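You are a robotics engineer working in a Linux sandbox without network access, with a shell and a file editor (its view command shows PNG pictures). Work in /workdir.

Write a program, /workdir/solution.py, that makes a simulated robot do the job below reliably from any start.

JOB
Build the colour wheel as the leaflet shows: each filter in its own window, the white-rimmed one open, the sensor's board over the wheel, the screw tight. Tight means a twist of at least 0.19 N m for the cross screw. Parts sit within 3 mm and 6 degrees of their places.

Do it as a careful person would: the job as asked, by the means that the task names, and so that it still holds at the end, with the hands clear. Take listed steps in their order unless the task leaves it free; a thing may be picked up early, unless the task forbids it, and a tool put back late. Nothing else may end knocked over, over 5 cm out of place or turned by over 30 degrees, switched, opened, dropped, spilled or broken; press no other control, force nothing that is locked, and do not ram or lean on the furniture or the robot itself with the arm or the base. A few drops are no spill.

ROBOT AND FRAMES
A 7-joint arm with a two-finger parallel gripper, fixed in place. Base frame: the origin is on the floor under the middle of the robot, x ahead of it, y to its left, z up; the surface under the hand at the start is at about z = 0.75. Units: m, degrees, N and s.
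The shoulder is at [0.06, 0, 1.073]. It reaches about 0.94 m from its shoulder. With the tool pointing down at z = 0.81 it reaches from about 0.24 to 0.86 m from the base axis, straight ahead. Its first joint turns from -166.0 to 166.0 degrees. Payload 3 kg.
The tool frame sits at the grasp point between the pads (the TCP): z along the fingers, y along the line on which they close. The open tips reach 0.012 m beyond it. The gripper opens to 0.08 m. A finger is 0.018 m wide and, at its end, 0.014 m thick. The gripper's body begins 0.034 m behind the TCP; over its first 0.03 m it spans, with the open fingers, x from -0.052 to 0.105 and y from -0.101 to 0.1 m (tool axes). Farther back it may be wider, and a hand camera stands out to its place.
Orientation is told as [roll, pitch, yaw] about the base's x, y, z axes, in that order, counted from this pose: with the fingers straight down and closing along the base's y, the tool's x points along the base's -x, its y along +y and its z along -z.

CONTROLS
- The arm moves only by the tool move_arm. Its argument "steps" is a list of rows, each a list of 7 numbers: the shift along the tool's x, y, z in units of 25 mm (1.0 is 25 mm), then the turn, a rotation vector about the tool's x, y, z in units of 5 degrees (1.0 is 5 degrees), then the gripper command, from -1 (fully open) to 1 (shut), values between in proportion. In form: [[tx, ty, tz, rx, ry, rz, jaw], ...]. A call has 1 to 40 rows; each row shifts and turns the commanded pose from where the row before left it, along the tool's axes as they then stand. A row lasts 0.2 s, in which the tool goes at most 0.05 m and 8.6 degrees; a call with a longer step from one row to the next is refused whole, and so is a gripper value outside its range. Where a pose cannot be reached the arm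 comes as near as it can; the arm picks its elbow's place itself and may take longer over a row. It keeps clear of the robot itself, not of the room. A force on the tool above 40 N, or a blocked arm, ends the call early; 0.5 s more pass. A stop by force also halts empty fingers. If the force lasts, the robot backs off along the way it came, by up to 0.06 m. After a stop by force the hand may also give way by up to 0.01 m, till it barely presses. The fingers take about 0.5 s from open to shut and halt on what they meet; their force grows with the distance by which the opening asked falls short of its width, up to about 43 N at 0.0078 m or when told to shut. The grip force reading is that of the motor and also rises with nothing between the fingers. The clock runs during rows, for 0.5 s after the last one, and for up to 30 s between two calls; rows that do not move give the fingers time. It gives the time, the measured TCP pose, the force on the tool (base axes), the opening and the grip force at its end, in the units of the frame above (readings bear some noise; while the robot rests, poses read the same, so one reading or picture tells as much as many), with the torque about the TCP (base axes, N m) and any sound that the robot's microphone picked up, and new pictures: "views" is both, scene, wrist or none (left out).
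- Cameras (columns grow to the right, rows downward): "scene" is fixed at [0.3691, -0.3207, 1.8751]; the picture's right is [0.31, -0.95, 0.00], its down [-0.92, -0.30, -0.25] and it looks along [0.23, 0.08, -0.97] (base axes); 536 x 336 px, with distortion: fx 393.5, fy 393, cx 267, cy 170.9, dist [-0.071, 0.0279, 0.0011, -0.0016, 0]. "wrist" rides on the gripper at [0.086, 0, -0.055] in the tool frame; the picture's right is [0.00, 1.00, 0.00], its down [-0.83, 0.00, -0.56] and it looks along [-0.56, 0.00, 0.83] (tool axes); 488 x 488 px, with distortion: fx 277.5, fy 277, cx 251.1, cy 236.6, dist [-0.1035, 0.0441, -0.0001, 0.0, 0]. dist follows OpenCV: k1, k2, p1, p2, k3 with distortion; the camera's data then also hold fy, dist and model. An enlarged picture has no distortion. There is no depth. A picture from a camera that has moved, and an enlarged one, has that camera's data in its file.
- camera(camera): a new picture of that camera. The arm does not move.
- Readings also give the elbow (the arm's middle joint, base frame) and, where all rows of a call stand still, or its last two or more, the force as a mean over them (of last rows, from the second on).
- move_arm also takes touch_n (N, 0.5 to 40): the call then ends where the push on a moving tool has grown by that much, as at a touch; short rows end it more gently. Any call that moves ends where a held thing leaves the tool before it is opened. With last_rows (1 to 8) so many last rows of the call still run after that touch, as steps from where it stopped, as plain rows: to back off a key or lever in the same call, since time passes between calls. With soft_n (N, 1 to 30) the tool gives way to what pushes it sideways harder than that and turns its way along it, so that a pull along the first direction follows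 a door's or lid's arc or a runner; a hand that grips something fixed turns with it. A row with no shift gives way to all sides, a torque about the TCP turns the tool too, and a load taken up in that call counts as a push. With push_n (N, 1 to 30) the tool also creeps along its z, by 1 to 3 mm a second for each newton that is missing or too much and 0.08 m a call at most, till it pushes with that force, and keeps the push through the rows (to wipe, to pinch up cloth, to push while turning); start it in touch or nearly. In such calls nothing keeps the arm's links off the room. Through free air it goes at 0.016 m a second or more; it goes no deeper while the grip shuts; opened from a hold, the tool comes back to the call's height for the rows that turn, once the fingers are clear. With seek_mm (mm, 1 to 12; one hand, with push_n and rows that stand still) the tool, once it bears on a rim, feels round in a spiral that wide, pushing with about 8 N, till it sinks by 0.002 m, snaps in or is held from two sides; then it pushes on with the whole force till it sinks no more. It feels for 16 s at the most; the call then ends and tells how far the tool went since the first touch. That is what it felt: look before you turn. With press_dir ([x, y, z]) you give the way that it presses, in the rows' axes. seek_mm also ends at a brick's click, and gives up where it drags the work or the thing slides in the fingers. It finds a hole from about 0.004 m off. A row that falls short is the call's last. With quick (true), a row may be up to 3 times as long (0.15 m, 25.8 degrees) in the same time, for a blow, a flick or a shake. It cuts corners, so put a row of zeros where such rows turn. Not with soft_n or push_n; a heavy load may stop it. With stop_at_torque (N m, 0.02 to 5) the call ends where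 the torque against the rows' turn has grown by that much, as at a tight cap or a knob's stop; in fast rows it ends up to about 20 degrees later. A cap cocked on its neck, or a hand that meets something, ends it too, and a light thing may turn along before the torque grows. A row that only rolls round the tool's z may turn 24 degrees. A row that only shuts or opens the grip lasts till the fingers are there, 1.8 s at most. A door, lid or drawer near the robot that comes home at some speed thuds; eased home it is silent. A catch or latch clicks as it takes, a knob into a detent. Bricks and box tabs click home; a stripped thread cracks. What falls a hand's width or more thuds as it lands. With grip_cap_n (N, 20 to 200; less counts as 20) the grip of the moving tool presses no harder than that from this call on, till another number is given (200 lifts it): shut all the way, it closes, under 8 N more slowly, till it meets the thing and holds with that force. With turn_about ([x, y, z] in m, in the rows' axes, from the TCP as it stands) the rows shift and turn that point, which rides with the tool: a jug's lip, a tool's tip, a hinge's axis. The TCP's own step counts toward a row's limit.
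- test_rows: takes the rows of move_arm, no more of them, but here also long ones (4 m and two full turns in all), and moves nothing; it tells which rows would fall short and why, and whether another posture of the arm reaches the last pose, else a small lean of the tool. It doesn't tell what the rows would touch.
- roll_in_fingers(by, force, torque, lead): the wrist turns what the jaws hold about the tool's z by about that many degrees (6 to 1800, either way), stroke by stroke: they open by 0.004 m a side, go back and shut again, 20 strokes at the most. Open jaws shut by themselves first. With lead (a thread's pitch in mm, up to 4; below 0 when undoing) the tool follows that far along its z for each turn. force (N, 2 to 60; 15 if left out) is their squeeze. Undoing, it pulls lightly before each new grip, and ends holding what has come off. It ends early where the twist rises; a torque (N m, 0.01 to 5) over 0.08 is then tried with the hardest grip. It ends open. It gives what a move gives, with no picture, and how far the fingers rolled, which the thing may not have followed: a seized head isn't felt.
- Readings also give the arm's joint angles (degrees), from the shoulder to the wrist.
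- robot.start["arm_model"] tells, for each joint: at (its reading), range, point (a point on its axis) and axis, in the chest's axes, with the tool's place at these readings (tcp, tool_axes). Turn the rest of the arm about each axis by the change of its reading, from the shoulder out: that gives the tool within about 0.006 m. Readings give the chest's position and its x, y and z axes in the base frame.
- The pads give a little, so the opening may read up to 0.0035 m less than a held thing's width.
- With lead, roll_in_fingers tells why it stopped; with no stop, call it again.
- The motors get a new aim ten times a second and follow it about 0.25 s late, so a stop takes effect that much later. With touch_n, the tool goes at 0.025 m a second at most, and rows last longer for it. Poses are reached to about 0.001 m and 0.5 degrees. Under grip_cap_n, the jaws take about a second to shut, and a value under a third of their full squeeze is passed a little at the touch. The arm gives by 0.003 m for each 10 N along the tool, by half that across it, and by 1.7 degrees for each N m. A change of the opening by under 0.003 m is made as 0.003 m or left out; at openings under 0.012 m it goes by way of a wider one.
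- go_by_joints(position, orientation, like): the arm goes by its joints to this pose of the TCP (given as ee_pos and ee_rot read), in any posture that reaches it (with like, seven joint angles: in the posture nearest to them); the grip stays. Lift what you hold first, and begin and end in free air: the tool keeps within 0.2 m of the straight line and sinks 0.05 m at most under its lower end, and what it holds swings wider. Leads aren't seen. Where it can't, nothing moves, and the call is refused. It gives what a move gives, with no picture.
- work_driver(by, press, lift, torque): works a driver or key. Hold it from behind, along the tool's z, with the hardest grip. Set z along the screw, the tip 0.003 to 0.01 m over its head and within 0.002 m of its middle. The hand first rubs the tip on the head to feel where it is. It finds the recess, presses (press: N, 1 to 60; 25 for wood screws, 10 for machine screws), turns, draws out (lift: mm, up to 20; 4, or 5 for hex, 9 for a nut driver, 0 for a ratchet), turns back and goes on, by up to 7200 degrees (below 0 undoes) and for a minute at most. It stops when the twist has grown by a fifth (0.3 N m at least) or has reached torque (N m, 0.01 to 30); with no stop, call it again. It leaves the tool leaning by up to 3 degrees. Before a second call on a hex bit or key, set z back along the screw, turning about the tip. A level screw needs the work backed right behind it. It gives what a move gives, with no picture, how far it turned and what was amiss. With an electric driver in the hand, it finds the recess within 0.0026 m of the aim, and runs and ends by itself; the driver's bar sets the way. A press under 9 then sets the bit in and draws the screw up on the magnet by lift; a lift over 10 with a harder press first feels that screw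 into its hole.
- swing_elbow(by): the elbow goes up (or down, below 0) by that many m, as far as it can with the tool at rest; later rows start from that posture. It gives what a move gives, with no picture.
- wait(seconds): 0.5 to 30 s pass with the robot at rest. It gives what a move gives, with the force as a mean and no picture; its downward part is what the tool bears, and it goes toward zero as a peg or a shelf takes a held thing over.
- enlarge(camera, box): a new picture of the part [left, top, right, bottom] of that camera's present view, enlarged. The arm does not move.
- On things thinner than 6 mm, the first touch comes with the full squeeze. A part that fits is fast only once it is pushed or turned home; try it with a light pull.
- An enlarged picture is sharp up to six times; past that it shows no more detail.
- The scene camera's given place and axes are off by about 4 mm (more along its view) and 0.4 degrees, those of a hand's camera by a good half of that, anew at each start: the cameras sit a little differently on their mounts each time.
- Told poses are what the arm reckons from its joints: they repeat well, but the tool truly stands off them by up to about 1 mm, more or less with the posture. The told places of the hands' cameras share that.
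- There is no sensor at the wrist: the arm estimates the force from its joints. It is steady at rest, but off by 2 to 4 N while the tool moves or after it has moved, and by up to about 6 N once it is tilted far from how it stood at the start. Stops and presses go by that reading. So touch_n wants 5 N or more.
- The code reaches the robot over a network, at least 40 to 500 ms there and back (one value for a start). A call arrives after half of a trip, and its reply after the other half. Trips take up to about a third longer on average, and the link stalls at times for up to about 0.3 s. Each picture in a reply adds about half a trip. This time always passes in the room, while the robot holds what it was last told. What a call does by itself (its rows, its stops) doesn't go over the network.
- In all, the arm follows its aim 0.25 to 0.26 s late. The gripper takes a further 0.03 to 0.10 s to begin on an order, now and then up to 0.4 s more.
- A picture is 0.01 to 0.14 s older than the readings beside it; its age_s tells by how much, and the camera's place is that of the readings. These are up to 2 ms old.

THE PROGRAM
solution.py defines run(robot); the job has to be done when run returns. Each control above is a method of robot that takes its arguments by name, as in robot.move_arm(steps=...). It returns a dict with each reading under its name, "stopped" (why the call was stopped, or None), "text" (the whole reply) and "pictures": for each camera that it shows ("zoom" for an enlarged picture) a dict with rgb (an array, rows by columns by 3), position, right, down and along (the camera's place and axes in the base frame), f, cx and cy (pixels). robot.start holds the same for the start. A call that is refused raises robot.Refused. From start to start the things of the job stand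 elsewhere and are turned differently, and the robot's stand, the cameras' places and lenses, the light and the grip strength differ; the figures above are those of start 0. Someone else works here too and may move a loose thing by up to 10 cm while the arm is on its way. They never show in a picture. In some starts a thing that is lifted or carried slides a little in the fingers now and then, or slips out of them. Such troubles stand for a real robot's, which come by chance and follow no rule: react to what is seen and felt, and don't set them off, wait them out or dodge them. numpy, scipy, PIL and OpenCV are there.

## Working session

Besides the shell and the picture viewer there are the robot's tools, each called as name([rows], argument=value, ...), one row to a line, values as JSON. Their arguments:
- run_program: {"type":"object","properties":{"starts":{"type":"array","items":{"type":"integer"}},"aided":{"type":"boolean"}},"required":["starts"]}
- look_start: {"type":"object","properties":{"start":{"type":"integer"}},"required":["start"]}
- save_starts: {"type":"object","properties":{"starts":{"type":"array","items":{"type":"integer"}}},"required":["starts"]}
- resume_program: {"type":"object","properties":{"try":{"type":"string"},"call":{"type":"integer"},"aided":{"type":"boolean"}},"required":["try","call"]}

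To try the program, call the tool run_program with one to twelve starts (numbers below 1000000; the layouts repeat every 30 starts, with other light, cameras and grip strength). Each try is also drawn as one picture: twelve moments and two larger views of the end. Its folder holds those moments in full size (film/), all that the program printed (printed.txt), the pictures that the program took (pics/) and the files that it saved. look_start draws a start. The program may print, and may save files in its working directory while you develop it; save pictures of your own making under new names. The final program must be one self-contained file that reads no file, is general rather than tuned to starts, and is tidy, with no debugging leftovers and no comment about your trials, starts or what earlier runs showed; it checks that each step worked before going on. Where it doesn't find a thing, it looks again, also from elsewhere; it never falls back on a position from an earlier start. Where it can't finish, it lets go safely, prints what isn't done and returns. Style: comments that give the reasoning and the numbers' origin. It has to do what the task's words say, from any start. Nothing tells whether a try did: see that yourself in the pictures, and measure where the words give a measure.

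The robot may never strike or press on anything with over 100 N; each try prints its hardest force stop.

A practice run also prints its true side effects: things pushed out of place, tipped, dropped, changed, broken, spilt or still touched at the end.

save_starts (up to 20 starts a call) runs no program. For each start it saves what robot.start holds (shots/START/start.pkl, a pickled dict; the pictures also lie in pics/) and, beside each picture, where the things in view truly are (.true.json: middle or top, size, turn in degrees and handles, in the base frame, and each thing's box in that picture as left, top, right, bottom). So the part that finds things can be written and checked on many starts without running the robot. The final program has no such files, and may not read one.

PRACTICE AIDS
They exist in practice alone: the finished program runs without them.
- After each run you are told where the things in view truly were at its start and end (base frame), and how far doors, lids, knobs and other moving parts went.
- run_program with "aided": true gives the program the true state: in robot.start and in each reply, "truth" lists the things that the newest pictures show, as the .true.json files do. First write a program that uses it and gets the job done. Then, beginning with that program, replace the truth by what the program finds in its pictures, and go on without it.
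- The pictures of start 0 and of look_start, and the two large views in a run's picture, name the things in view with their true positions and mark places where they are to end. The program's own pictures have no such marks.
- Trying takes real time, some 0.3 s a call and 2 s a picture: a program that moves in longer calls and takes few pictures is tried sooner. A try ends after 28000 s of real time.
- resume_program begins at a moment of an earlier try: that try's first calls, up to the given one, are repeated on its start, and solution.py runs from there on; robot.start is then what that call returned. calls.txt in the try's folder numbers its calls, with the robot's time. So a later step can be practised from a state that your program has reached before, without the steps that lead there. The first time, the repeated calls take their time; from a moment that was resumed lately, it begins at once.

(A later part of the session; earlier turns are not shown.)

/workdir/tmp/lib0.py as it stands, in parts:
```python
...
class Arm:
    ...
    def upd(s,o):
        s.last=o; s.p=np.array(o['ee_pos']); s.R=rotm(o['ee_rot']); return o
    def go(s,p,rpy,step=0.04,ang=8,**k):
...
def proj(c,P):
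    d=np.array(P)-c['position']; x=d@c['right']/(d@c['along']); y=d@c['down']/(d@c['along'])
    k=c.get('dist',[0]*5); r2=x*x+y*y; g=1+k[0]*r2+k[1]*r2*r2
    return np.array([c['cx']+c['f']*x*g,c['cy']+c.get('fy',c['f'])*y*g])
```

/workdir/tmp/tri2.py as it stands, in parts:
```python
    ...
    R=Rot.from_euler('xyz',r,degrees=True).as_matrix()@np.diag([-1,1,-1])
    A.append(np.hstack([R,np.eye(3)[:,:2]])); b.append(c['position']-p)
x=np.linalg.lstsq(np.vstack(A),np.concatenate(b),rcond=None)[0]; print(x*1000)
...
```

View /workdir/tmp/a.png

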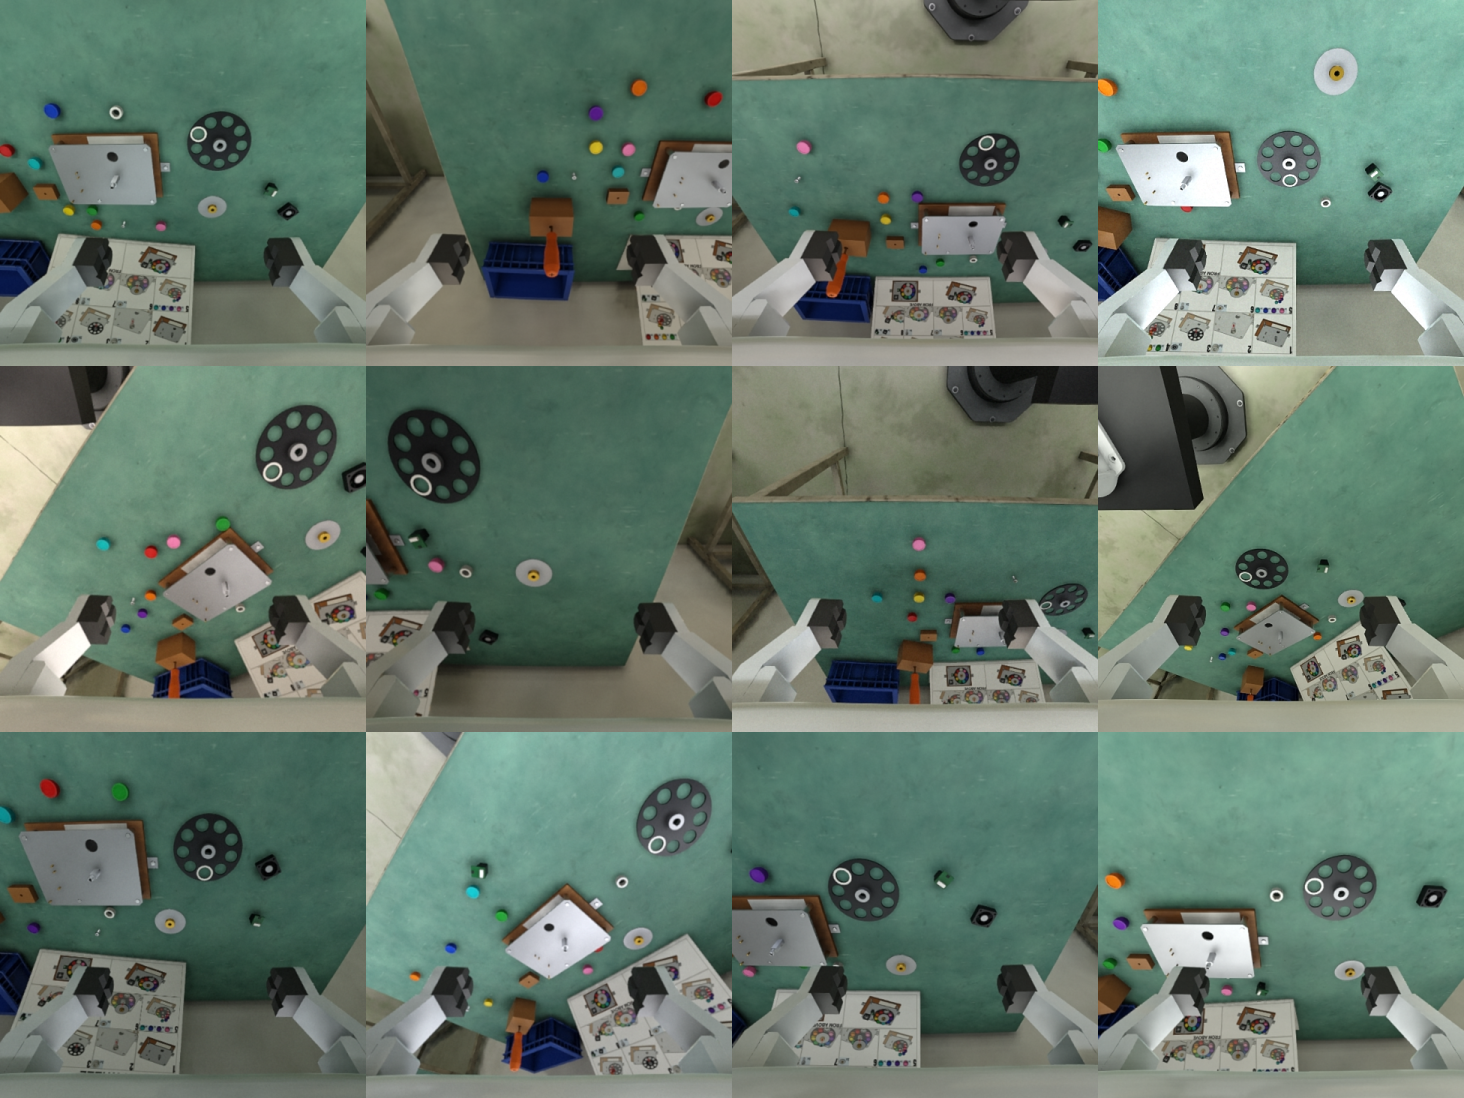

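```bash
cd /workdir; mkdir -p src; cat > src/10_geometry.py <<'E'
import itertools

import cv2
import numpy as np
from scipy import ndimage
from scipy.optimize import least_squares, linear_sum_assignment
from scipy.spatial.transform import Rotation

# ----------------------------------------------------------------------------
# Poses. Lengths are in mm and angles in degrees; a pose is a 4 x 4 matrix.
# ----------------------------------------------------------------------------

UP = np.array([0.0, 0.0, 1.0])


def shift(x=0.0, y=0.0, z=0.0):
    pose = np.eye(4)
    pose[:3, 3] = x, y, z
    return pose


def turn(x=0.0, y=0.0, z=0.0):
    """The pose that turns by a rotation vector."""
    pose = np.eye(4)
    pose[:3, :3] = cv2.Rodrigues(np.radians([float(x), float(y), float(z)]))[0]
    return pose


def nudge(six):
    return shift(*six[:3]) @ turn(*six[3:])


def inv(pose):
    out = np.eye(4)
    out[:3, :3] = pose[:3, :3].T
    out[:3, 3] = -pose[:3, :3].T @ pose[:3, 3]
    return out


def as_six(pose):
    """Shift and rotation vector of a pose: the inverse of nudge."""
    return np.r_[pose[:3, 3], Rotation.from_matrix(pose[:3, :3]).as_rotvec(degrees=True)]


def carry(pose, points):
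    return np.asarray(points, float) @ pose[:3, :3].T + pose[:3, 3]


def unit(v):
    return v / np.maximum(np.linalg.norm(v, axis=-1, keepdims=True), 1e-9)


def length(v):
    return float(np.linalg.norm(v))


def wrap(angle, period=360.0):
    return (angle + period / 2) % period - period / 2


def bearing(v):
    return float(np.degrees(np.arctan2(v[1], v[0])))


def heading(angle):
    return np.array([np.cos(np.radians(angle)), np.sin(np.radians(angle)), 0.0])


def yaw_of(pose):
    return bearing(pose[:3, 0])


def tilt_of(pose):
    return float(np.degrees(np.arccos(np.clip(pose[2, 2], -1, 1))))


def upright(x, y, z, yaw=0.0):
    return shift(x, y, z) @ turn(z=yaw)


E
cat > src/20_shape.py <<'E'
# ----------------------------------------------------------------------------
# Shapes: the edges that a thing shows to a camera.
# ----------------------------------------------------------------------------

class Shape:
    """Sampled edges of a thing, and the solids that can hide them."""

    def __init__(self, step):
        self.step = step
        self.points = np.zeros((0, 3))
        self.tangents = np.zeros((0, 3))
        self.rounds = []
        self.prisms = []

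    def _add(self, points, tangents):
        self.points = np.vstack([self.points, points])
        self.tangents = np.vstack([self.tangents, tangents])
        return self

    def line(self, a, b):
        a, b = np.array(a, float), np.array(b, float)
        n = max(1, int(length(b - a) / self.step))
        along = (np.arange(n)[:, None] + 0.5) / n
        return self._add(a + along * (b - a), np.tile(unit(b - a), (n, 1)))

    def circle(self, r, z, at=(0, 0)):
        a = np.linspace(0, 2 * np.pi, max(14, int(2 * np.pi * r / self.step)), endpoint=False)
        return self._add(np.c_[at[0] + r * np.cos(a), at[1] + r * np.sin(a), z + 0 * a],
                         np.c_[-np.sin(a), np.cos(a), 0 * a])

    def loop(self, corners, z):
        for a, b in zip(corners, np.roll(corners, -1, axis=0)):
            self.line([*a, z], [*b, z])
        return self

    def cylinder(self, r, z0, z1, at=(0, 0), bore=0.0, top=True, foot=True):
        self.rounds.append((np.array(at, float), r, bore, z0, z1))
        if top:
            self.circle(r, z1, at)
        if foot:
            self.circle(r, z0, at)
        return self

    def prism(self, corners, z0, z1, top=True, foot=True, sides=True):
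        """A convex outline, given anticlockwise, drawn up from z0 to z1."""
        corners = np.array(corners, float)
        side = unit(np.roll(corners, -1, axis=0) - corners)
        normals = np.c_[side[:, 1], -side[:, 0]]
        self.prisms.append((normals, (normals * corners).sum(1), z0, z1))
        if top:
            self.loop(corners, z1)
        if foot:
            self.loop(corners, z0)
        for corner in corners if sides else []:
            self.line([*corner, z0], [*corner, z1])
        return self

    def hides(self, points, eye, skin=0.08):
        """Which points lie behind a solid, as seen from the eye.

        The solids are shrunk by the skin, so that no edge hides itself.
        """
        ray = unit(eye - points)
        ray = np.where(np.abs(ray) < 1e-6, 1e-6, ray)
        hidden = np.zeros(len(points), bool)

        def between(z0, z1):
            t = (np.array([[z0 + skin], [z1 - skin]]) - points[:, 2]) / ray[:, 2]
            return np.maximum(t.min(0), 0), t.max(0)

        def within(at, r):
            d, v = points[:, :2] - at, ray[:, :2]
            a, b = (v * v).sum(1), (d * v).sum(1)
            root = np.sqrt(np.maximum(b * b - a * ((d * d).sum(1) - r * r), 0))
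            return (-b - root) / a, (-b + root) / a

        for at, r, bore, z0, z1 in self.rounds:
            (near, far), (enter, leave) = between(z0, z1), within(at, r - skin)
            near, far = np.maximum(near, enter), np.minimum(far, leave)
            hit = near < far
            if bore:
                enter, leave = within(at, bore + skin)
                hit &= (near < enter) | (far > leave)
            hidden |= hit
        for normals, offsets, z0, z1 in self.prisms:
            near, far = between(z0, z1)
            rate = ray[:, :2] @ normals.T
            t = (offsets - skin - points[:, :2] @ normals.T) / np.where(rate == 0, 1e-9, rate)
            hidden |= (np.maximum(near, np.where(rate < 0, t, -np.inf).max(1))
                       < np.minimum(far, np.where(rate >= 0, t, np.inf).min(1)))
        return hidden

    def edges(self, eye):
        """All edge points and tangents, with the flanks of the cylinders."""
        points, tangents = [self.points], [self.tangents]
        for at, r, _, z0, z1 in self.rounds:
            d = eye[:2] - at
            half = np.degrees(np.arccos(min(1.0, r / max(length(d), 1e-6))))
            n = max(1, int(1.5 * (z1 - z0) / self.step))
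            z = z0 + (z1 - z0) * (np.arange(n) + 0.5) / n
            for side in (-half, half):
                xy = at + r * heading(bearing(d) + side)[:2]
                points.append(np.c_[np.tile(xy, (n, 1)), z])
                tangents.append(np.tile(UP, (n, 1)))
        return np.vstack(points), np.vstack(tangents)


def rectangle(x0, x1, y0, y1, cut=0.0):
    """Corners of a rectangle, anticlockwise, with its corners cut off if asked."""
    if not cut:
        return [(x0, y0), (x1, y0), (x1, y1), (x0, y1)]
    return [(x0 + cut, y0), (x1 - cut, y0), (x1, y0 + cut), (x1, y1 - cut),
            (x1 - cut, y1), (x0 + cut, y1), (x0, y1 - cut), (x0, y0 + cut)]


E
cat > src/40_vision.py <<'E'
# ----------------------------------------------------------------------------
# Pictures, and fitting shapes to them.
# ----------------------------------------------------------------------------

def told_pose(picture):
    """The camera's pose as told: x right, y down, z along the view."""
    pose = shift(*(1000 * np.asarray(picture["position"])))
    u, _, vt = np.linalg.svd(np.c_[picture["right"], picture["down"], picture["along"]])
    pose[:3, :3] = u @ vt
    return pose


class View:
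    """An enlarged picture (these have no distortion) with its camera."""

    def __init__(self, picture, correction):
        self.told = told_pose(picture)
        self.pose = self.told @ correction
        self.f = picture["f"]
        self.centre = np.array([picture["cx"], picture["cy"]])
        self.rgb = np.asarray(picture["rgb"], np.uint8)
        self.size = np.array(self.rgb.shape[1::-1])
        # The root lifts edges among dark things to the weight of bright ones.
        self.tone = 16 * np.sqrt(self.rgb.astype(np.float32) + 8)
        self.blockers = []          # (shape, pose) of what stands in the way
        self._blurred = {}

    @property
    def eye(self):
        return self.pose[:3, 3]

    def project(self, points):
        local = carry(inv(self.pose), points)
        return self.centre + self.f * local[..., :2] / np.maximum(local[..., 2:], 1.0)

    def on_plane(self, pixels, z):
        flat = (np.asarray(pixels, float) - self.centre) / self.f
        ray = flat @ self.pose[:3, :2].T + self.pose[:3, 2]
        return self.eye + ray * (z - self.eye[2]) / np.minimum(ray[..., 2:], -1e-3)

    def scale(self, point):
        """Pixels per mm at a point."""
        return self.f / max(1.0, (point - self.eye) @ self.pose[:3, 2])

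    def blurred(self, sigma):
        sigma = round(sigma, 1)
        if sigma not in self._blurred:
            self._blurred[sigma] = cv2.GaussianBlur(self.tone, (0, 0), sigma)
        return self._blurred[sigma]

    def shows(self, points, border=4):
        pixels = self.project(points)
        seen = ((pixels > border) & (pixels < self.size - 1 - border)).all(1)
        for shape, pose in self.blockers:
            back = inv(pose)
            seen &= ~shape.hides(carry(back, points), carry(back, self.eye), skin=-0.4)
        return seen

    def outline(self, shape, pose):
        """Visible edge points in the shape's frame, their pixels and the normals there."""
        eye = carry(inv(pose), self.eye)
        points, tangents = shape.edges(eye)
        keep = ~shape.hides(points, eye) & self.shows(carry(pose, points))
        points, tangents = points[keep], tangents[keep]
        pixels = self.project(carry(pose, points))
        along = self.project(carry(pose, points + 0.05 * tangents)) - pixels
        # An edge seen end on has no direction in the picture.
        keep = np.linalg.norm(along, axis=1) > 0.0125 * self.scale(pose[:3, 3])
        along = unit(along[keep])
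        return points[keep], pixels[keep], np.c_[-along[:, 1], along[:, 0]]

    def colour(self, points):
        """Median colour at those of the points that are in view, or None."""
        points = points[self.shows(points)]
        if len(points) < 3:
            return None
        return np.median(sample(self.rgb, self.project(points)[None])[0], axis=0)


def sample(image, pixels):
    pixels = pixels.astype(np.float32)
    return cv2.remap(image, pixels[..., 0], pixels[..., 1], cv2.INTER_LINEAR,
                     borderMode=cv2.BORDER_REPLICATE)


def find_edges(view, pixels, normals, reach):
    """Offset of the best edge along each normal (pixels) and its weight, 0 to 1."""
    sigma = max(0.8, reach / 6)
    step = sigma / 2
    offsets = step * np.arange(-int(reach / step) - 3, int(reach / step) + 4)
    line = pixels[:, None] + offsets[None, :, None] * normals[:, None]
    aside = 1.3 * sigma * np.c_[normals[:, 1], -normals[:, 0]][:, None]
    profile = sum(sample(view.blurred(sigma), line + k * aside) for k in (-1, 0, 1)) / 3
    slope = np.sqrt(((profile[:, 4:] - profile[:, :-4]) ** 2).mean(2))
    before, here, after, offsets = slope[:, :-2], slope[:, 1:-1], slope[:, 2:], offsets[3:-3]
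    peak = (here >= before) & (here > after)
    best = (peak * np.sqrt(here) * np.exp(-(offsets / reach) ** 2)).argmax(1)
    a, b, c, peak = (v[np.arange(len(best)), best] for v in (before, here, after, peak))
    fine = np.clip(0.5 * (a - c) / np.minimum(a - 2 * b + c, -1e-6), -1, 1)
    # Grain makes steps of up to about 2 tone values; real edges make 5 and more.
    return offsets[best] + step * fine, peak * np.clip((b - 1.5) / 5, 0, 1)


def fit(views, shape, pose, slack, reach=2.0, pivot=(0, 0, 0)):
    """Draw a shape onto the edges in the views, from up to `reach` mm off.

    `slack` tells how far the pose may plausibly move in each of its own six
    directions (mm and degrees, turning about the pivot; 0 holds it).
    Gives the pose and the share of the visible outline that was found.
    """
    slack = np.array(slack, float)
    free = slack > 0
    moved = np.zeros(6)
    finest = 1.6 / max(view.scale(carry(pose, pivot)) for view in views)
    share = 0.0
    for mm in [reach] + list(np.geomspace(max(reach, finest), finest, 6)) + [finest]:
        rows, gaps, weights, spans = [], [], [], []
        for view in views:
            points, pixels, normals = view.outline(shape, pose)
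            if len(points) < 8:
                continue
            span = max(2.0, mm * view.scale(carry(pose, pivot)))
            gap, weight = find_edges(view, pixels, normals, span)
            to_camera = inv(view.pose) @ pose
            local = carry(to_camera, points)
            pull = np.c_[normals, -(normals * local[:, :2]).sum(1) / local[:, 2]]
            pull = pull * view.f / local[:, 2:] @ to_camera[:3, :3]
            rows.append(np.c_[pull, np.radians(np.cross(points - pivot, pull))])
            gaps.append(gap)
            weights.append(weight)
            spans.append(np.full(len(gap), span))
        if not rows:
            return pose, 0.0
        rows, gaps, weights, spans = (np.concatenate(v) for v in (rows, gaps, weights, spans))
        change = np.zeros(6)
        for _ in range(3):
            rest = gaps - rows @ change
            weight = weights / (1 + (rest / (0.3 * spans)) ** 2) / (0.5 * spans) ** 2
            a = rows[:, free]
            change[free] = np.linalg.solve(
                a.T @ (a * weight[:, None]) + np.diag(slack[free] ** -2.0),
                a.T @ (weight * gaps) - moved[free] / slack[free] ** 2)
        moved += change
        pose = pose @ shift(*pivot) @ nudge(change) @ inv(shift(*pivot))
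        share = float(np.mean(np.minimum(1, 2 * weights) * (np.abs(gaps - rows @ change) < 1.2)))
    return pose, share


E
cat > tmp/dev.py <<'E'
import glob,pickle,json,sys,os
_src=''.join(open(f).read() for f in sorted(glob.glob('/workdir/src/[0-9]*.py')))
open('/workdir/tmp/_all.py','w').write(_src)
exec(compile(_src,'/workdir/tmp/_all.py','exec'))
np.set_printoptions(precision=2,suppress=True,linewidth=170)
def loadpic(f):
    c=json.load(open(f.replace('.png','.json'))); c['rgb']=cv2.imread(f)[:,:,::-1].copy(); return c
def draw(view,items,k=1.0,gam=0.7,crop=None):
    im=(255*(view.rgb[:,:,::-1]/255.)**gam).astype(np.uint8)
    im=cv2.resize(im,None,fx=k,fy=k,interpolation=cv2.INTER_CUBIC if k>1 else cv2.INTER_AREA)
    for i,(sh,pose) in enumerate(items):
        for u in view.outline(sh,pose)[1]:
            u=(u+.5)*k-.5
            cv2.circle(im,(int(u[0]*16),int(u[1]*16)),10,[(0,0,255),(255,0,255),(0,255,255)][i%3],-1,cv2.LINE_AA,4)
    return im
def sheet(ims,n,out='/workdir/tmp/a.png'):
    h=max(i.shape[0] for i in ims); w=max(i.shape[1] for i in ims)
    ims=[cv2.copyMakeBorder(i,0,h-i.shape[0],0,w-i.shape[1],cv2.BORDER_CONSTANT) for i in ims]
    while len(ims)%n: ims.append(ims[0]*0)
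    cv2.imwrite(out,np.vstack([np.hstack(ims[i:i+n]) for i in range(0,len(ims),n)]))
def shapefit(make,par,groups,poses,slack,reaches=(1,.7,.5,.3,.2,.2,.2),fixed=(),psig=1.0):
    """groups: list of view lists, each with own pose. Fit dims jointly."""
    keys=[k for k in par if k not in fixed]; poses=[p.copy() for p in poses]; p0=[p.copy() for p in poses]
    for mm in reaches:
        sh=make(**par); alts=[]
        for k in keys:
            for e in (1e-4,-1e-4):
                s2=make(**{**par,k:par[k]+e})
                if len(s2.edges(np.array([100,0,100.]))[0])==len(sh.edges(np.array([100,0,100.]))[0]): break
            alts.append((s2,e))
        J=[];G=[];W=[];S=[]
        for gi,vs in enumerate(groups):
            for v in vs:
                pose=poses[gi]; eye=carry(inv(pose),v.eye); P,T=sh.edges(eye)
                keep=~sh.hides(P,eye)&v.shows(carry(pose,P))
                u=v.project(carry(pose,P)); al=v.project(carry(pose,P+.05*T))-u
                keep&=np.linalg.norm(al,axis=1)>0.0125*v.scale(pose[:3,3])
                if keep.sum()<5: continue
                u=u[keep]; al=unit(al[keep]); n=np.c_[-al[:,1],al[:,0]]
                span=max(2,mm*v.scale(pose[:3,3])); g,w=find_edges(v,u,n,span)
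                j=np.zeros((len(u),len(keys)+6*len(groups)))
                for i,(s2,e) in enumerate(alts):
                    P2=s2.edges(eye)[0]
                    if len(P2)==len(P): j[:,i]=((v.project(carry(pose,P2[keep]))-u)*n).sum(1)/e
                for i in range(6): j[:,len(keys)+6*gi+i]=((v.project(carry(pose@nudge(np.eye(6)[i]*1e-3),P[keep]))-u)*n).sum(1)/1e-3
                J.append(j);G.append(g);W.append(w);S.append(np.full(len(g),span))
        J,G,W,S=map(np.concatenate,(J,G,W,S)); x=np.zeros(J.shape[1])
        pr=np.r_[np.full(len(keys),psig),np.tile(slack,len(groups))]**-2.
        cur=np.r_[np.zeros(len(keys)),np.concatenate([as_six(inv(a)@b) for a,b in zip(p0,poses)])]
        for _ in range(4):
            w=W/(1+((G-J@x)/(.3*S))**2)/(.25*S)**2
            H=J.T@(J*w[:,None])+np.diag(pr); x=np.linalg.solve(H,J.T@(w*G)-pr*cur)
        for i,k in enumerate(keys): par[k]+=x[i]
        for gi in range(len(groups)): poses[gi]=poses[gi]@nudge(x[len(keys)+6*gi:][:6])
    r=G-J@x; print('rms',np.sqrt(np.average(r**2,weights=W)).round(2),'share',np.mean((W>.3)&(abs(r)<1)).round(2),' '.join(f'{k}={par[k]:.2f}' for k in par))
    return par,poses
E
cat > tmp/m_base.py <<'E'
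from dev import *
L=pickle.load(open('/workdir/runs/006_start0/log.pkl','rb'))
groups=[[View(c,np.eye(4)) for t,c in L[4*i+1:4*i+4]] for i in range(8)]
def make(x0,x1,y0,y1,cut,zp,ax,ay,bx,by,cx,cy,dx,dy,rr,zr,hx,hy,hr,zs,rs,ri,rd,zd,fl,p1x,p1y,p2x,p2y,p3x,p3y,p4x,p4y,rp,zq):
    s=Shape(2.013)
    s.prism(rectangle(x0,x1,y0,y1,cut),zp-3,zp,foot=False,sides=False)
    s.step=1.013
    for at in((ax,ay),(bx,by),(cx,cy),(dx,dy)): s.cylinder(rr,zp,zr,at,foot=False)
    s.circle(hr,zp,(hx,hy))
    s.step=.613
    s.cylinder(rs,zd,zs-.4,foot=False).circle(ri,zs)
    s.cylinder(rd,zp,zd,top=False,foot=False)
    a=np.radians(np.linspace(-35,215,30)); s._add(np.c_[rd*np.cos(a),rd*np.sin(a),zd+0*a],np.c_[-np.sin(a),np.cos(a),0*a]); s.line([-3.5,fl,zd],[3.5,fl,zd])
    for at in((p1x,p1y),(p2x,p2y),(p3x,p3y),(p4x,p4y)): s.cylinder(rp,zp,zq,at)
    return s
par=dict(x0=-78,x1=128,y0=-77,y1=77,cut=8,zp=45,ax=119,ay=-67,bx=-69,by=-67,cx=-69,cy=67,dx=54,dy=67,rr=4.3,zr=47,hx=0,hy=-50,hr=12,zs=81,rs=4,ri=3,rd=6.5,zd=71,fl=-4.5,p1x=84,p1y=-14,p2x=84,p2y=-2,p3x=85.7,p3y=33.5,p4x=117.5,p4y=65,rp=1.5,zq=52.5)
sh=make(**par); poses=[]
for g in groups:
    p,s=fit(g[:1],sh,upright(623.6,-200.9,750,-90),[9,9,9,3,3,3],6,(0,0,45)); poses.append(p); print(as_six(p),s)
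par,poses=shapefit(make,par,groups,poses,[9,9,9,3,3,3],fixed=('zp','hy','hx'))
pickle.dump((par,poses),open('base.pkl','wb'))
sh=make(**par)
sheet([draw(groups[i][j],[(sh,poses[i])]) for i in (1,3) for j in range(3)],3)
def res(x,scale=True):
    out=[]
    for g,p in zip(groups,poses):
        rel=inv(g[0].told)@p@shift(0,0,45); rel[:3,3]*=1+x[12]/100
        e=as_six(inv(upright(623.6,-200.9,795,-90)@nudge(x[6:12]))@g[0].told@nudge(x[:6])@rel); out.append(e*[1,1,1,3,3,3])
    return np.concatenate(out)
r=least_squares(res,np.zeros(13)); print(r.x); print(r.fun.reshape(-1,6)/[1,1,1,3,3,3])
E
cd tmp; time python3 m_base.py
```

```text
[ 623.19 -201.66  751.93   -0.15    0.65  -89.88] 0.8425870537757874
[ 622.45 -200.86  750.34   -0.27    0.4   -89.72] 0.8369880318641663
[ 624.9  -199.04  750.34   -0.19   -0.03  -89.86] 0.8331648111343384
[ 627.55 -199.92  750.87    0.09    0.17  -89.95] 0.8136595487594604
[ 623.31 -201.43  750.19   -0.36    0.45  -89.83] 0.838496744632721
[ 624.   -203.71  750.26   -0.55    0.15  -89.85] 0.8349754810333252
[ 626.5  -204.04  750.16    0.11   -0.03  -89.87] 0.8499583601951599
[ 628.2  -203.02  750.63    0.41   -0.61  -89.86] 0.8450653553009033
rms 0.6 share 0.84 x0=-79.75 x1=129.62 y0=-78.02 y1=77.72 cut=8.10 zp=45.00 ax=119.51 ay=-66.87 bx=-69.67 by=-66.84 cx=-69.63 cy=66.64 dx=54.82 dy=66.67 rr=3.88 zr=46.72 hx=0.00 hy=-50.00 hr=11.80 zs=81.82 rs=4.15 ri=2.68 rd=6.85 zd=70.89 fl=-4.08 p1x=84.69 p1y=-14.07 p2x=84.70 p2y=-2.06 p3x=86.79 p3y=33.69 p4x=118.69 p4y=65.63 rp=1.53 zq=52.26
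[-0.84  1.59 -3.12 -0.23  0.06  0.13  0.49  2.15 -0.21  0.11 -0.05  0.11  0.7 ]
[[ 0.34 -0.01  0.05 -0.05  0.01 -0.03]
 [-0.55 -0.03  0.03 -0.01  0.03  0.05]
 [-0.05 -0.06  0.04 -0.01 -0.05  0.02]
 [ 0.08 -0.08  0.07 -0.03 -0.04  0.02]
 [ 0.07 -0.    0.09 -0.03 -0.01 -0.01]
 [ 0.05  0.18 -0.09  0.01  0.06 -0.04]
 [-0.01 -0.08 -0.12  0.13  0.02  0.02]
 [ 0.06  0.09 -0.05 -0.01 -0.03 -0.02]]
real	0m5.518s
user	0m6.005s
sys	0m0.452s
```

View /workdir/tmp/a.png

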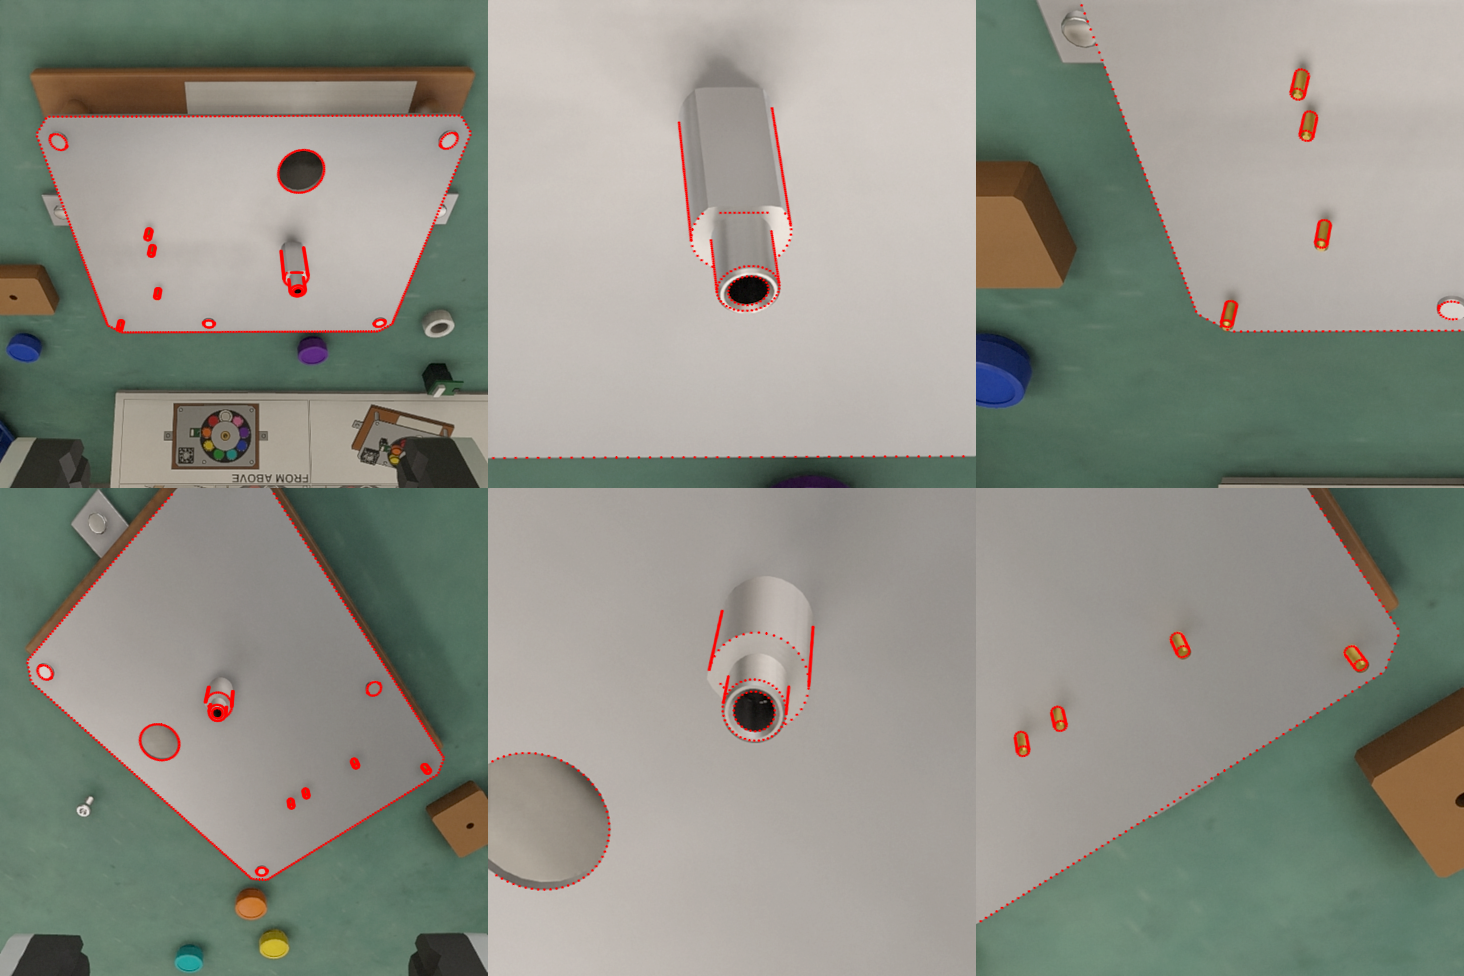

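```bash
cd /workdir/tmp; cat > m_parts.py <<'E'
from dev import *
Z=sorted(glob.glob('/workdir/runs/005_start0/pics/*zoom*.png'))
C=nudge([-0.84,1.59,-3.12,-0.23,0.06,0.13])
V=lambda *i:[View(loadpic(Z[k]),C) for k in i]
def arc(s,r,z,a0,a1,n=30):
    a=np.radians(np.linspace(a0,a1,n)); s._add(np.c_[r*np.cos(a),r*np.sin(a),z+0*a],np.c_[-np.sin(a),np.cos(a),0*a])
def spacer(R,z1,rt,h,rc,rb,zb):
    return Shape(.713).cylinder(R,0,z1,bore=rb).circle(rt,h).circle(rc,h).circle(rb,zb)
def wheel(R,t,wr,wd,ro,zo,hr,hz,ht,h,rb,fl):
    s=Shape(1.513).cylinder(R,0,t,foot=False)
    for k in range(9): s.circle(wr,t,wd*heading(-90+40*k)[:2])
    s.circle(ro,zo,(0,-wd)); s.step=.713
    s.cylinder(hr,t,hz).circle(ht,h); arc(s,rb,h,-40,220); s.line([-4,-fl,h],[4,-fl,h]); return s
def filt(R,z0,z1,rf,ri,h):
    return Shape(.713).cylinder(R,z0,z1).cylinder(rf,0,z0,top=False).circle(ri,h)
def disc(R,t,hr,hz,ht,h,rb):
    return Shape(1.013).cylinder(R,0,t).cylinder(hr,t,hz).circle(ht,h).circle(rb,h)
def screw(R,z0,z1,rs,rt,h,zs):
    return Shape(.313).cylinder(R,z0,z1).cylinder(rs,zs,z0,top=False).circle(rt,h)
def fan(a,cut,h,p,pr,rr,rl,zl):
    s=Shape(1.013).prism(rectangle(-a,a,-a,a,cut),0,h,foot=True).circle(rr,h).circle(rl,zl)
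    for x in(-p,p):
        for y in(-p,p): s.circle(pr,h,(x,y))
    return s
def sensor(bx0,bx1,by,cut,z1,ux0,ux1,uy,z2,z3,px,py,cx0,cx1,cy,cz,kx0,kx1,ky,kz):
    s=Shape(.713).prism(rectangle(bx0,bx1,-by,by,cut),0,z1,foot=True,top=False).prism(rectangle(ux0,ux1,-uy,uy),z1,z2,foot=True,top=False)
    s.prism(rectangle(-px,px,-py,py),z2,z3,foot=True).prism(rectangle(cx0,cx1,-cy,cy),z3,cz,foot=True).prism(rectangle(kx0,kx1,-ky,ky),z3,kz,foot=True)
    return s
jobs=[(spacer,dict(R=12,z1=11,rt=11,h=12,rc=8.2,rb=7.3,zb=11),[V(19),V(20),V(21)],(739,-58,0),12),
(wheel,dict(R=69,t=4,wr=12.5,wd=50,ro=16,zo=4.3,hr=13,hz=14.5,ht=12.5,h=15,rb=7.3,fl=5.3),[V(22,23),V(24,25),V(26,27)],(522,6,-112),5),
(filt,dict(R=14,z0=5,z1=15.5,rf=12,ri=11.3,h=16),[V(31),V(32),V(33)],(507,-370,0),16),
(disc,dict(R=38.5,t=1.5,hr=12,hz=11,ht=11.5,h=11.5,rb=4.5),[V(16),V(17),V(18)],(682,200,0),8),
(screw,dict(R=5.5,z0=13,z1=16.5,rs=2.9,rt=4.4,h=18,zs=.5),[V(28),V(29),V(30)],(478,-207,0),16),
(fan,dict(a=20.5,cut=2,h=15,p=16,pr=2,rr=16.5,rl=7,zl=14.5),[V(13),V(14),V(15)],(778,93,92),15),
(sensor,dict(bx0=-4.5,bx1=13.5,by=12,cut=2,z1=11,ux0=-4.5,ux1=13.5,uy=12,z2=21.5,z3=23,px=13,py=11,cx0=4,cx1=9.5,cy=7,cz=28,kx0=-12.5,kx1=-7.5,ky=2.5,kz=24),[V(10),V(11),V(12)],(819,-27,-92),23)]
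ims=[]
for mk,par,groups,(x,y,yaw),h in jobs:
    print(mk.__name__); sh=mk(**par)
    p,s=fit(sum(groups,[]),sh,upright(x,y,750,yaw),[3,3,1,0,0,3 if yaw else 0],2,(0,0,h))
    poses=[fit(g,sh,p,[1,1,.3,0,0,.3 if yaw else 0],1.5,(0,0,h))[0] for g in groups]
    par,poses=shapefit(mk,par,groups,poses,[.3,.3,.2,.03,.03,.1],fixed=('h',) if mk is not sensor else ('cz',),reaches=(1.5,1,1,.7,.5,.3,.2,.2))
    print([p[:3,3] for p in poses]); sh=mk(**par)
    ims+=[draw(groups[i][-1],[(sh,poses[i])],.75) for i in ((0,2) if mk is not sensor else (0,1,2))]
sheet(ims,4)
E
python3 m_parts.py
```

```text
spacer
rms 0.61 share 0.75 R=11.97 z1=11.50 rt=11.94 h=12.00 rc=8.33 rb=7.30 zb=11.00
[array([739.77, -59.45, 751.27]), array([739.33, -59.71, 750.8 ]), array([739.84, -58.31, 750.72])]
wheel
rms 0.57 share 0.87 R=68.85 t=4.57 wr=13.05 wd=50.00 ro=17.09 zo=4.63 hr=14.00 hz=14.99 ht=14.00 h=15.00 rb=7.32 fl=5.23
[array([522.79,   4.44, 749.99]), array([522.16,   4.59, 749.56]), array([522.63,   5.5 , 749.93])]
filt
rms 0.41 share 0.88 R=14.03 z0=4.21 z1=15.50 rf=11.25 ri=11.15 h=16.00
[array([ 508.67, -371.07,  750.6 ]), array([ 507.91, -371.24,  750.24]), array([ 507.79, -370.43,  750.2 ])]
disc
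rms 0.66 share 0.83 R=38.37 t=2.02 hr=11.98 hz=11.47 ht=11.99 h=11.50 rb=4.45
[array([682.67, 197.98, 749.18]), array([683.6 , 198.33, 749.05]), array([682.37, 199.03, 750.13])]
screw
rms 0.86 share 0.75 R=5.44 z0=13.82 z1=17.04 rs=3.03 rt=4.39 h=18.00 zs=1.24
[array([ 479.21, -208.88,  749.59]), array([ 479.87, -208.17,  749.61]), array([ 479.43, -208.68,  749.11])]
fan
rms 0.23 share 0.97 a=20.53 cut=2.02 h=15.00 p=16.01 pr=2.09 rr=17.33 rl=7.00 zl=14.50
[array([778.4 ,  90.9 , 751.03]), array([778.41,  91.13, 750.43]), array([779.21,  92.81, 751.25])]
sensor
rms 0.95 share 0.61 bx0=-4.35 bx1=13.31 by=11.82 cut=1.75 z1=11.32 ux0=-4.02 ux1=13.26 uy=12.10 z2=23.62 z3=23.90 px=13.61 py=11.85 cx0=4.70 cx1=10.76 cy=7.95 cz=28.00 kx0=-12.76 kx1=-7.90 ky=2.51 kz=25.13
[array([818.75, -29.07, 751.16]), array([818.43, -28.47, 750.37]), array([818.94, -27.94, 750.63])]
```

View /workdir/tmp/a.png

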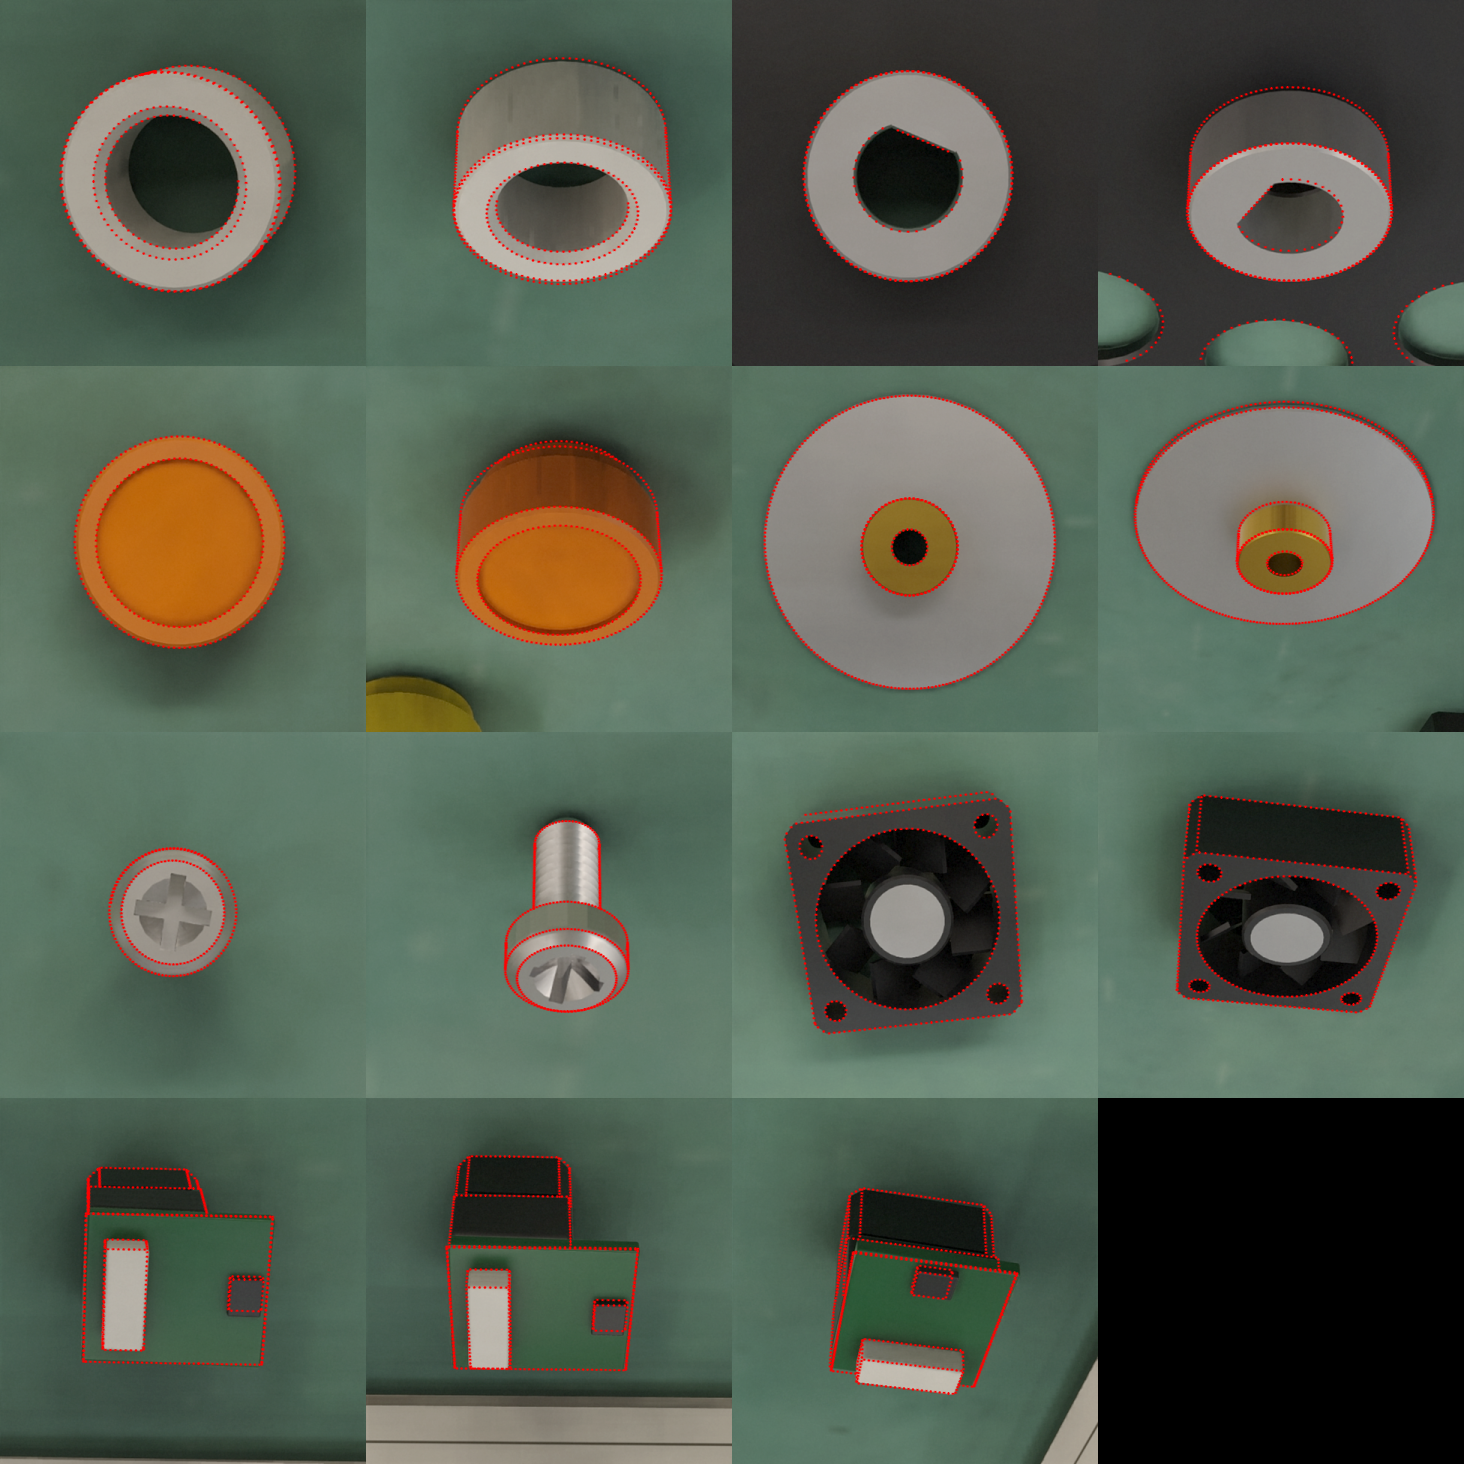

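```bash
cd /workdir; cat tmp/lib0.py > solution.py; cat >> solution.py <<'E'
import builtins
F=open('log.txt','w')
def print(*a): builtins.print(*a,file=F,flush=True)
def run(robot):
    a=Arm(robot); sc=robot.start['pictures']['scene']
    a.go([0.3,0.35,1.1],[0,0,0])
    for d in [0,0,0,.2,.2,.2,.2,.2,0,-.2,-.2,-.2,-.2,-.2,1,1,-1,-1,5,-5,0]:
        o=a.upd(robot.move_arm(steps=[[d/25,0,0,0,0,0,-1],[0,0,0,0,0,0,-1]]))
        print(d,o['ee_pos'],o['ee_rot'],o['contact_force'])
    for d in [.2,.2,.2,-.2,-.2,-.2]:
        o=a.upd(robot.move_arm(steps=[[0,0,0,0,d/5,0,-1],[0,0,0,0,0,0,-1]]))
        print('r',d,o['ee_pos'],o['ee_rot'],o['contact_force'])
    for yaw in (0,90,180):
        R=Rot.from_euler('y',35,degrees=True)*Rot.from_euler('z',yaw,degrees=True)
        a.go([0.15,0.45,1.1],R.as_euler('xyz',degrees=True))
        a.upd(robot.wait(seconds=1))
        u=proj(sc,a.p-a.R[:,2]*0.09); o=robot.enlarge(camera='scene',box=[float(u[0]-125),float(u[1]-80),float(u[0]+125),float(u[1]+80)])
        pickle.dump((a.p,a.R,o['pictures']['zoom']),open(f'h{yaw}.pkl','wb'))
    a.go([0.15,0.45,1.1],[0,0,90])
    a.go([0.45,0.0,1.1],[0,0,0])
    b=np.radians(-50); e=np.array([np.cos(b),np.sin(b),0])
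    for flip in (0,180):
      for tilt in (0,15,30,40):
        R=Rot.from_euler('z',-50,degrees=True)*Rot.from_euler('y',-tilt,degrees=True)*Rot.from_euler('z',flip,degrees=True)
        rpy=R.as_euler('xyz',degrees=True).round(1)
        if flip and not tilt: a.go([0.06,0,.8]+e*.7,[0,0,40])
        a.go([0.06,0,.765]+e*.74,rpy)
        row=[*map(float,a.R.T@e*0.005/0.025),0,0,0,-1]
        o=robot.test_rows(steps=[row]*34); print(tilt,o)
        o=a.go([0.06,0,.765]+e*.91,rpy,step=.01); print('r=',np.hypot(a.p[0]-.06,a.p[1]),o['text'][:0 if tilt else 900])
E
```

```text
(no output)
```

run_program(starts=[4])

```text
start 4: the program ran to its end; ended at 97 s after 64 calls; force stops 0; side effects: none; picture: runs/007_start4/film.png
truly, at the start (base frame, m): shaft spacer middle [0.618, 0.539, 0.756], turned -161.0 degrees; wheel disc middle [0.289, 0.785, 0.757], turned 52.0 degrees; red filter middle [0.694, 0.179, 0.758], turned 179.0 degrees; orange filter middle [0.633, 0.227, 0.758], turned -56.0 degrees; yellow filter middle [0.542, 0.374, 0.758], turned -122.0 degrees; green filter middle [0.404, 0.307, 0.758], turned 137.0 degrees; teal filter middle [0.658, 0.326, 0.758], turned -65.0 degrees; blue filter middle [0.401, 0.397, 0.758], turned 28.0 degrees; purple filter middle [0.635, 0.386, 0.758], turned -156.0 degrees; pink filter middle [0.416, 0.696, 0.758], turned 85.0 degrees; retaining disc middle [0.55, 0.601, 0.756], turned 67.0 degrees; home sensor middle [0.15, 0.834, 0.764], turned 70.0 degrees; cooling fan middle [0.143, 0.64, 0.757], turned 147.0 degrees; cross screw middle [0.479, 0.648, 0.759], turned 5.0 degrees
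truly, at the end (base frame, m): shaft spacer middle [0.618, 0.539, 0.756], turned -161.0 degrees; wheel disc middle [0.289, 0.785, 0.757], turned 52.0 degrees; red filter middle [0.694, 0.179, 0.758], turned 179.0 degrees; orange filter middle [0.633, 0.227, 0.758], turned -56.0 degrees; yellow filter middle [0.542, 0.374, 0.758], turned -122.0 degrees; green filter middle [0.404, 0.307, 0.758], turned 137.0 degrees; teal filter middle [0.658, 0.326, 0.758], turned -65.0 degrees; blue filter middle [0.401, 0.397, 0.758], turned 28.0 degrees; purple filter middle [0.635, 0.386, 0.758], turned -156.0 degrees; pink filter middle [0.416, 0.696, 0.758], turned 85.0 degrees; retaining disc middle [0.55, 0.601, 0.756], turned 67.0 degrees; home sensor middle [0.15, 0.834, 0.764], turned 70.0 degrees; cooling fan middle [0.143, 0.64, 0.757], turned 147.0 degrees
```

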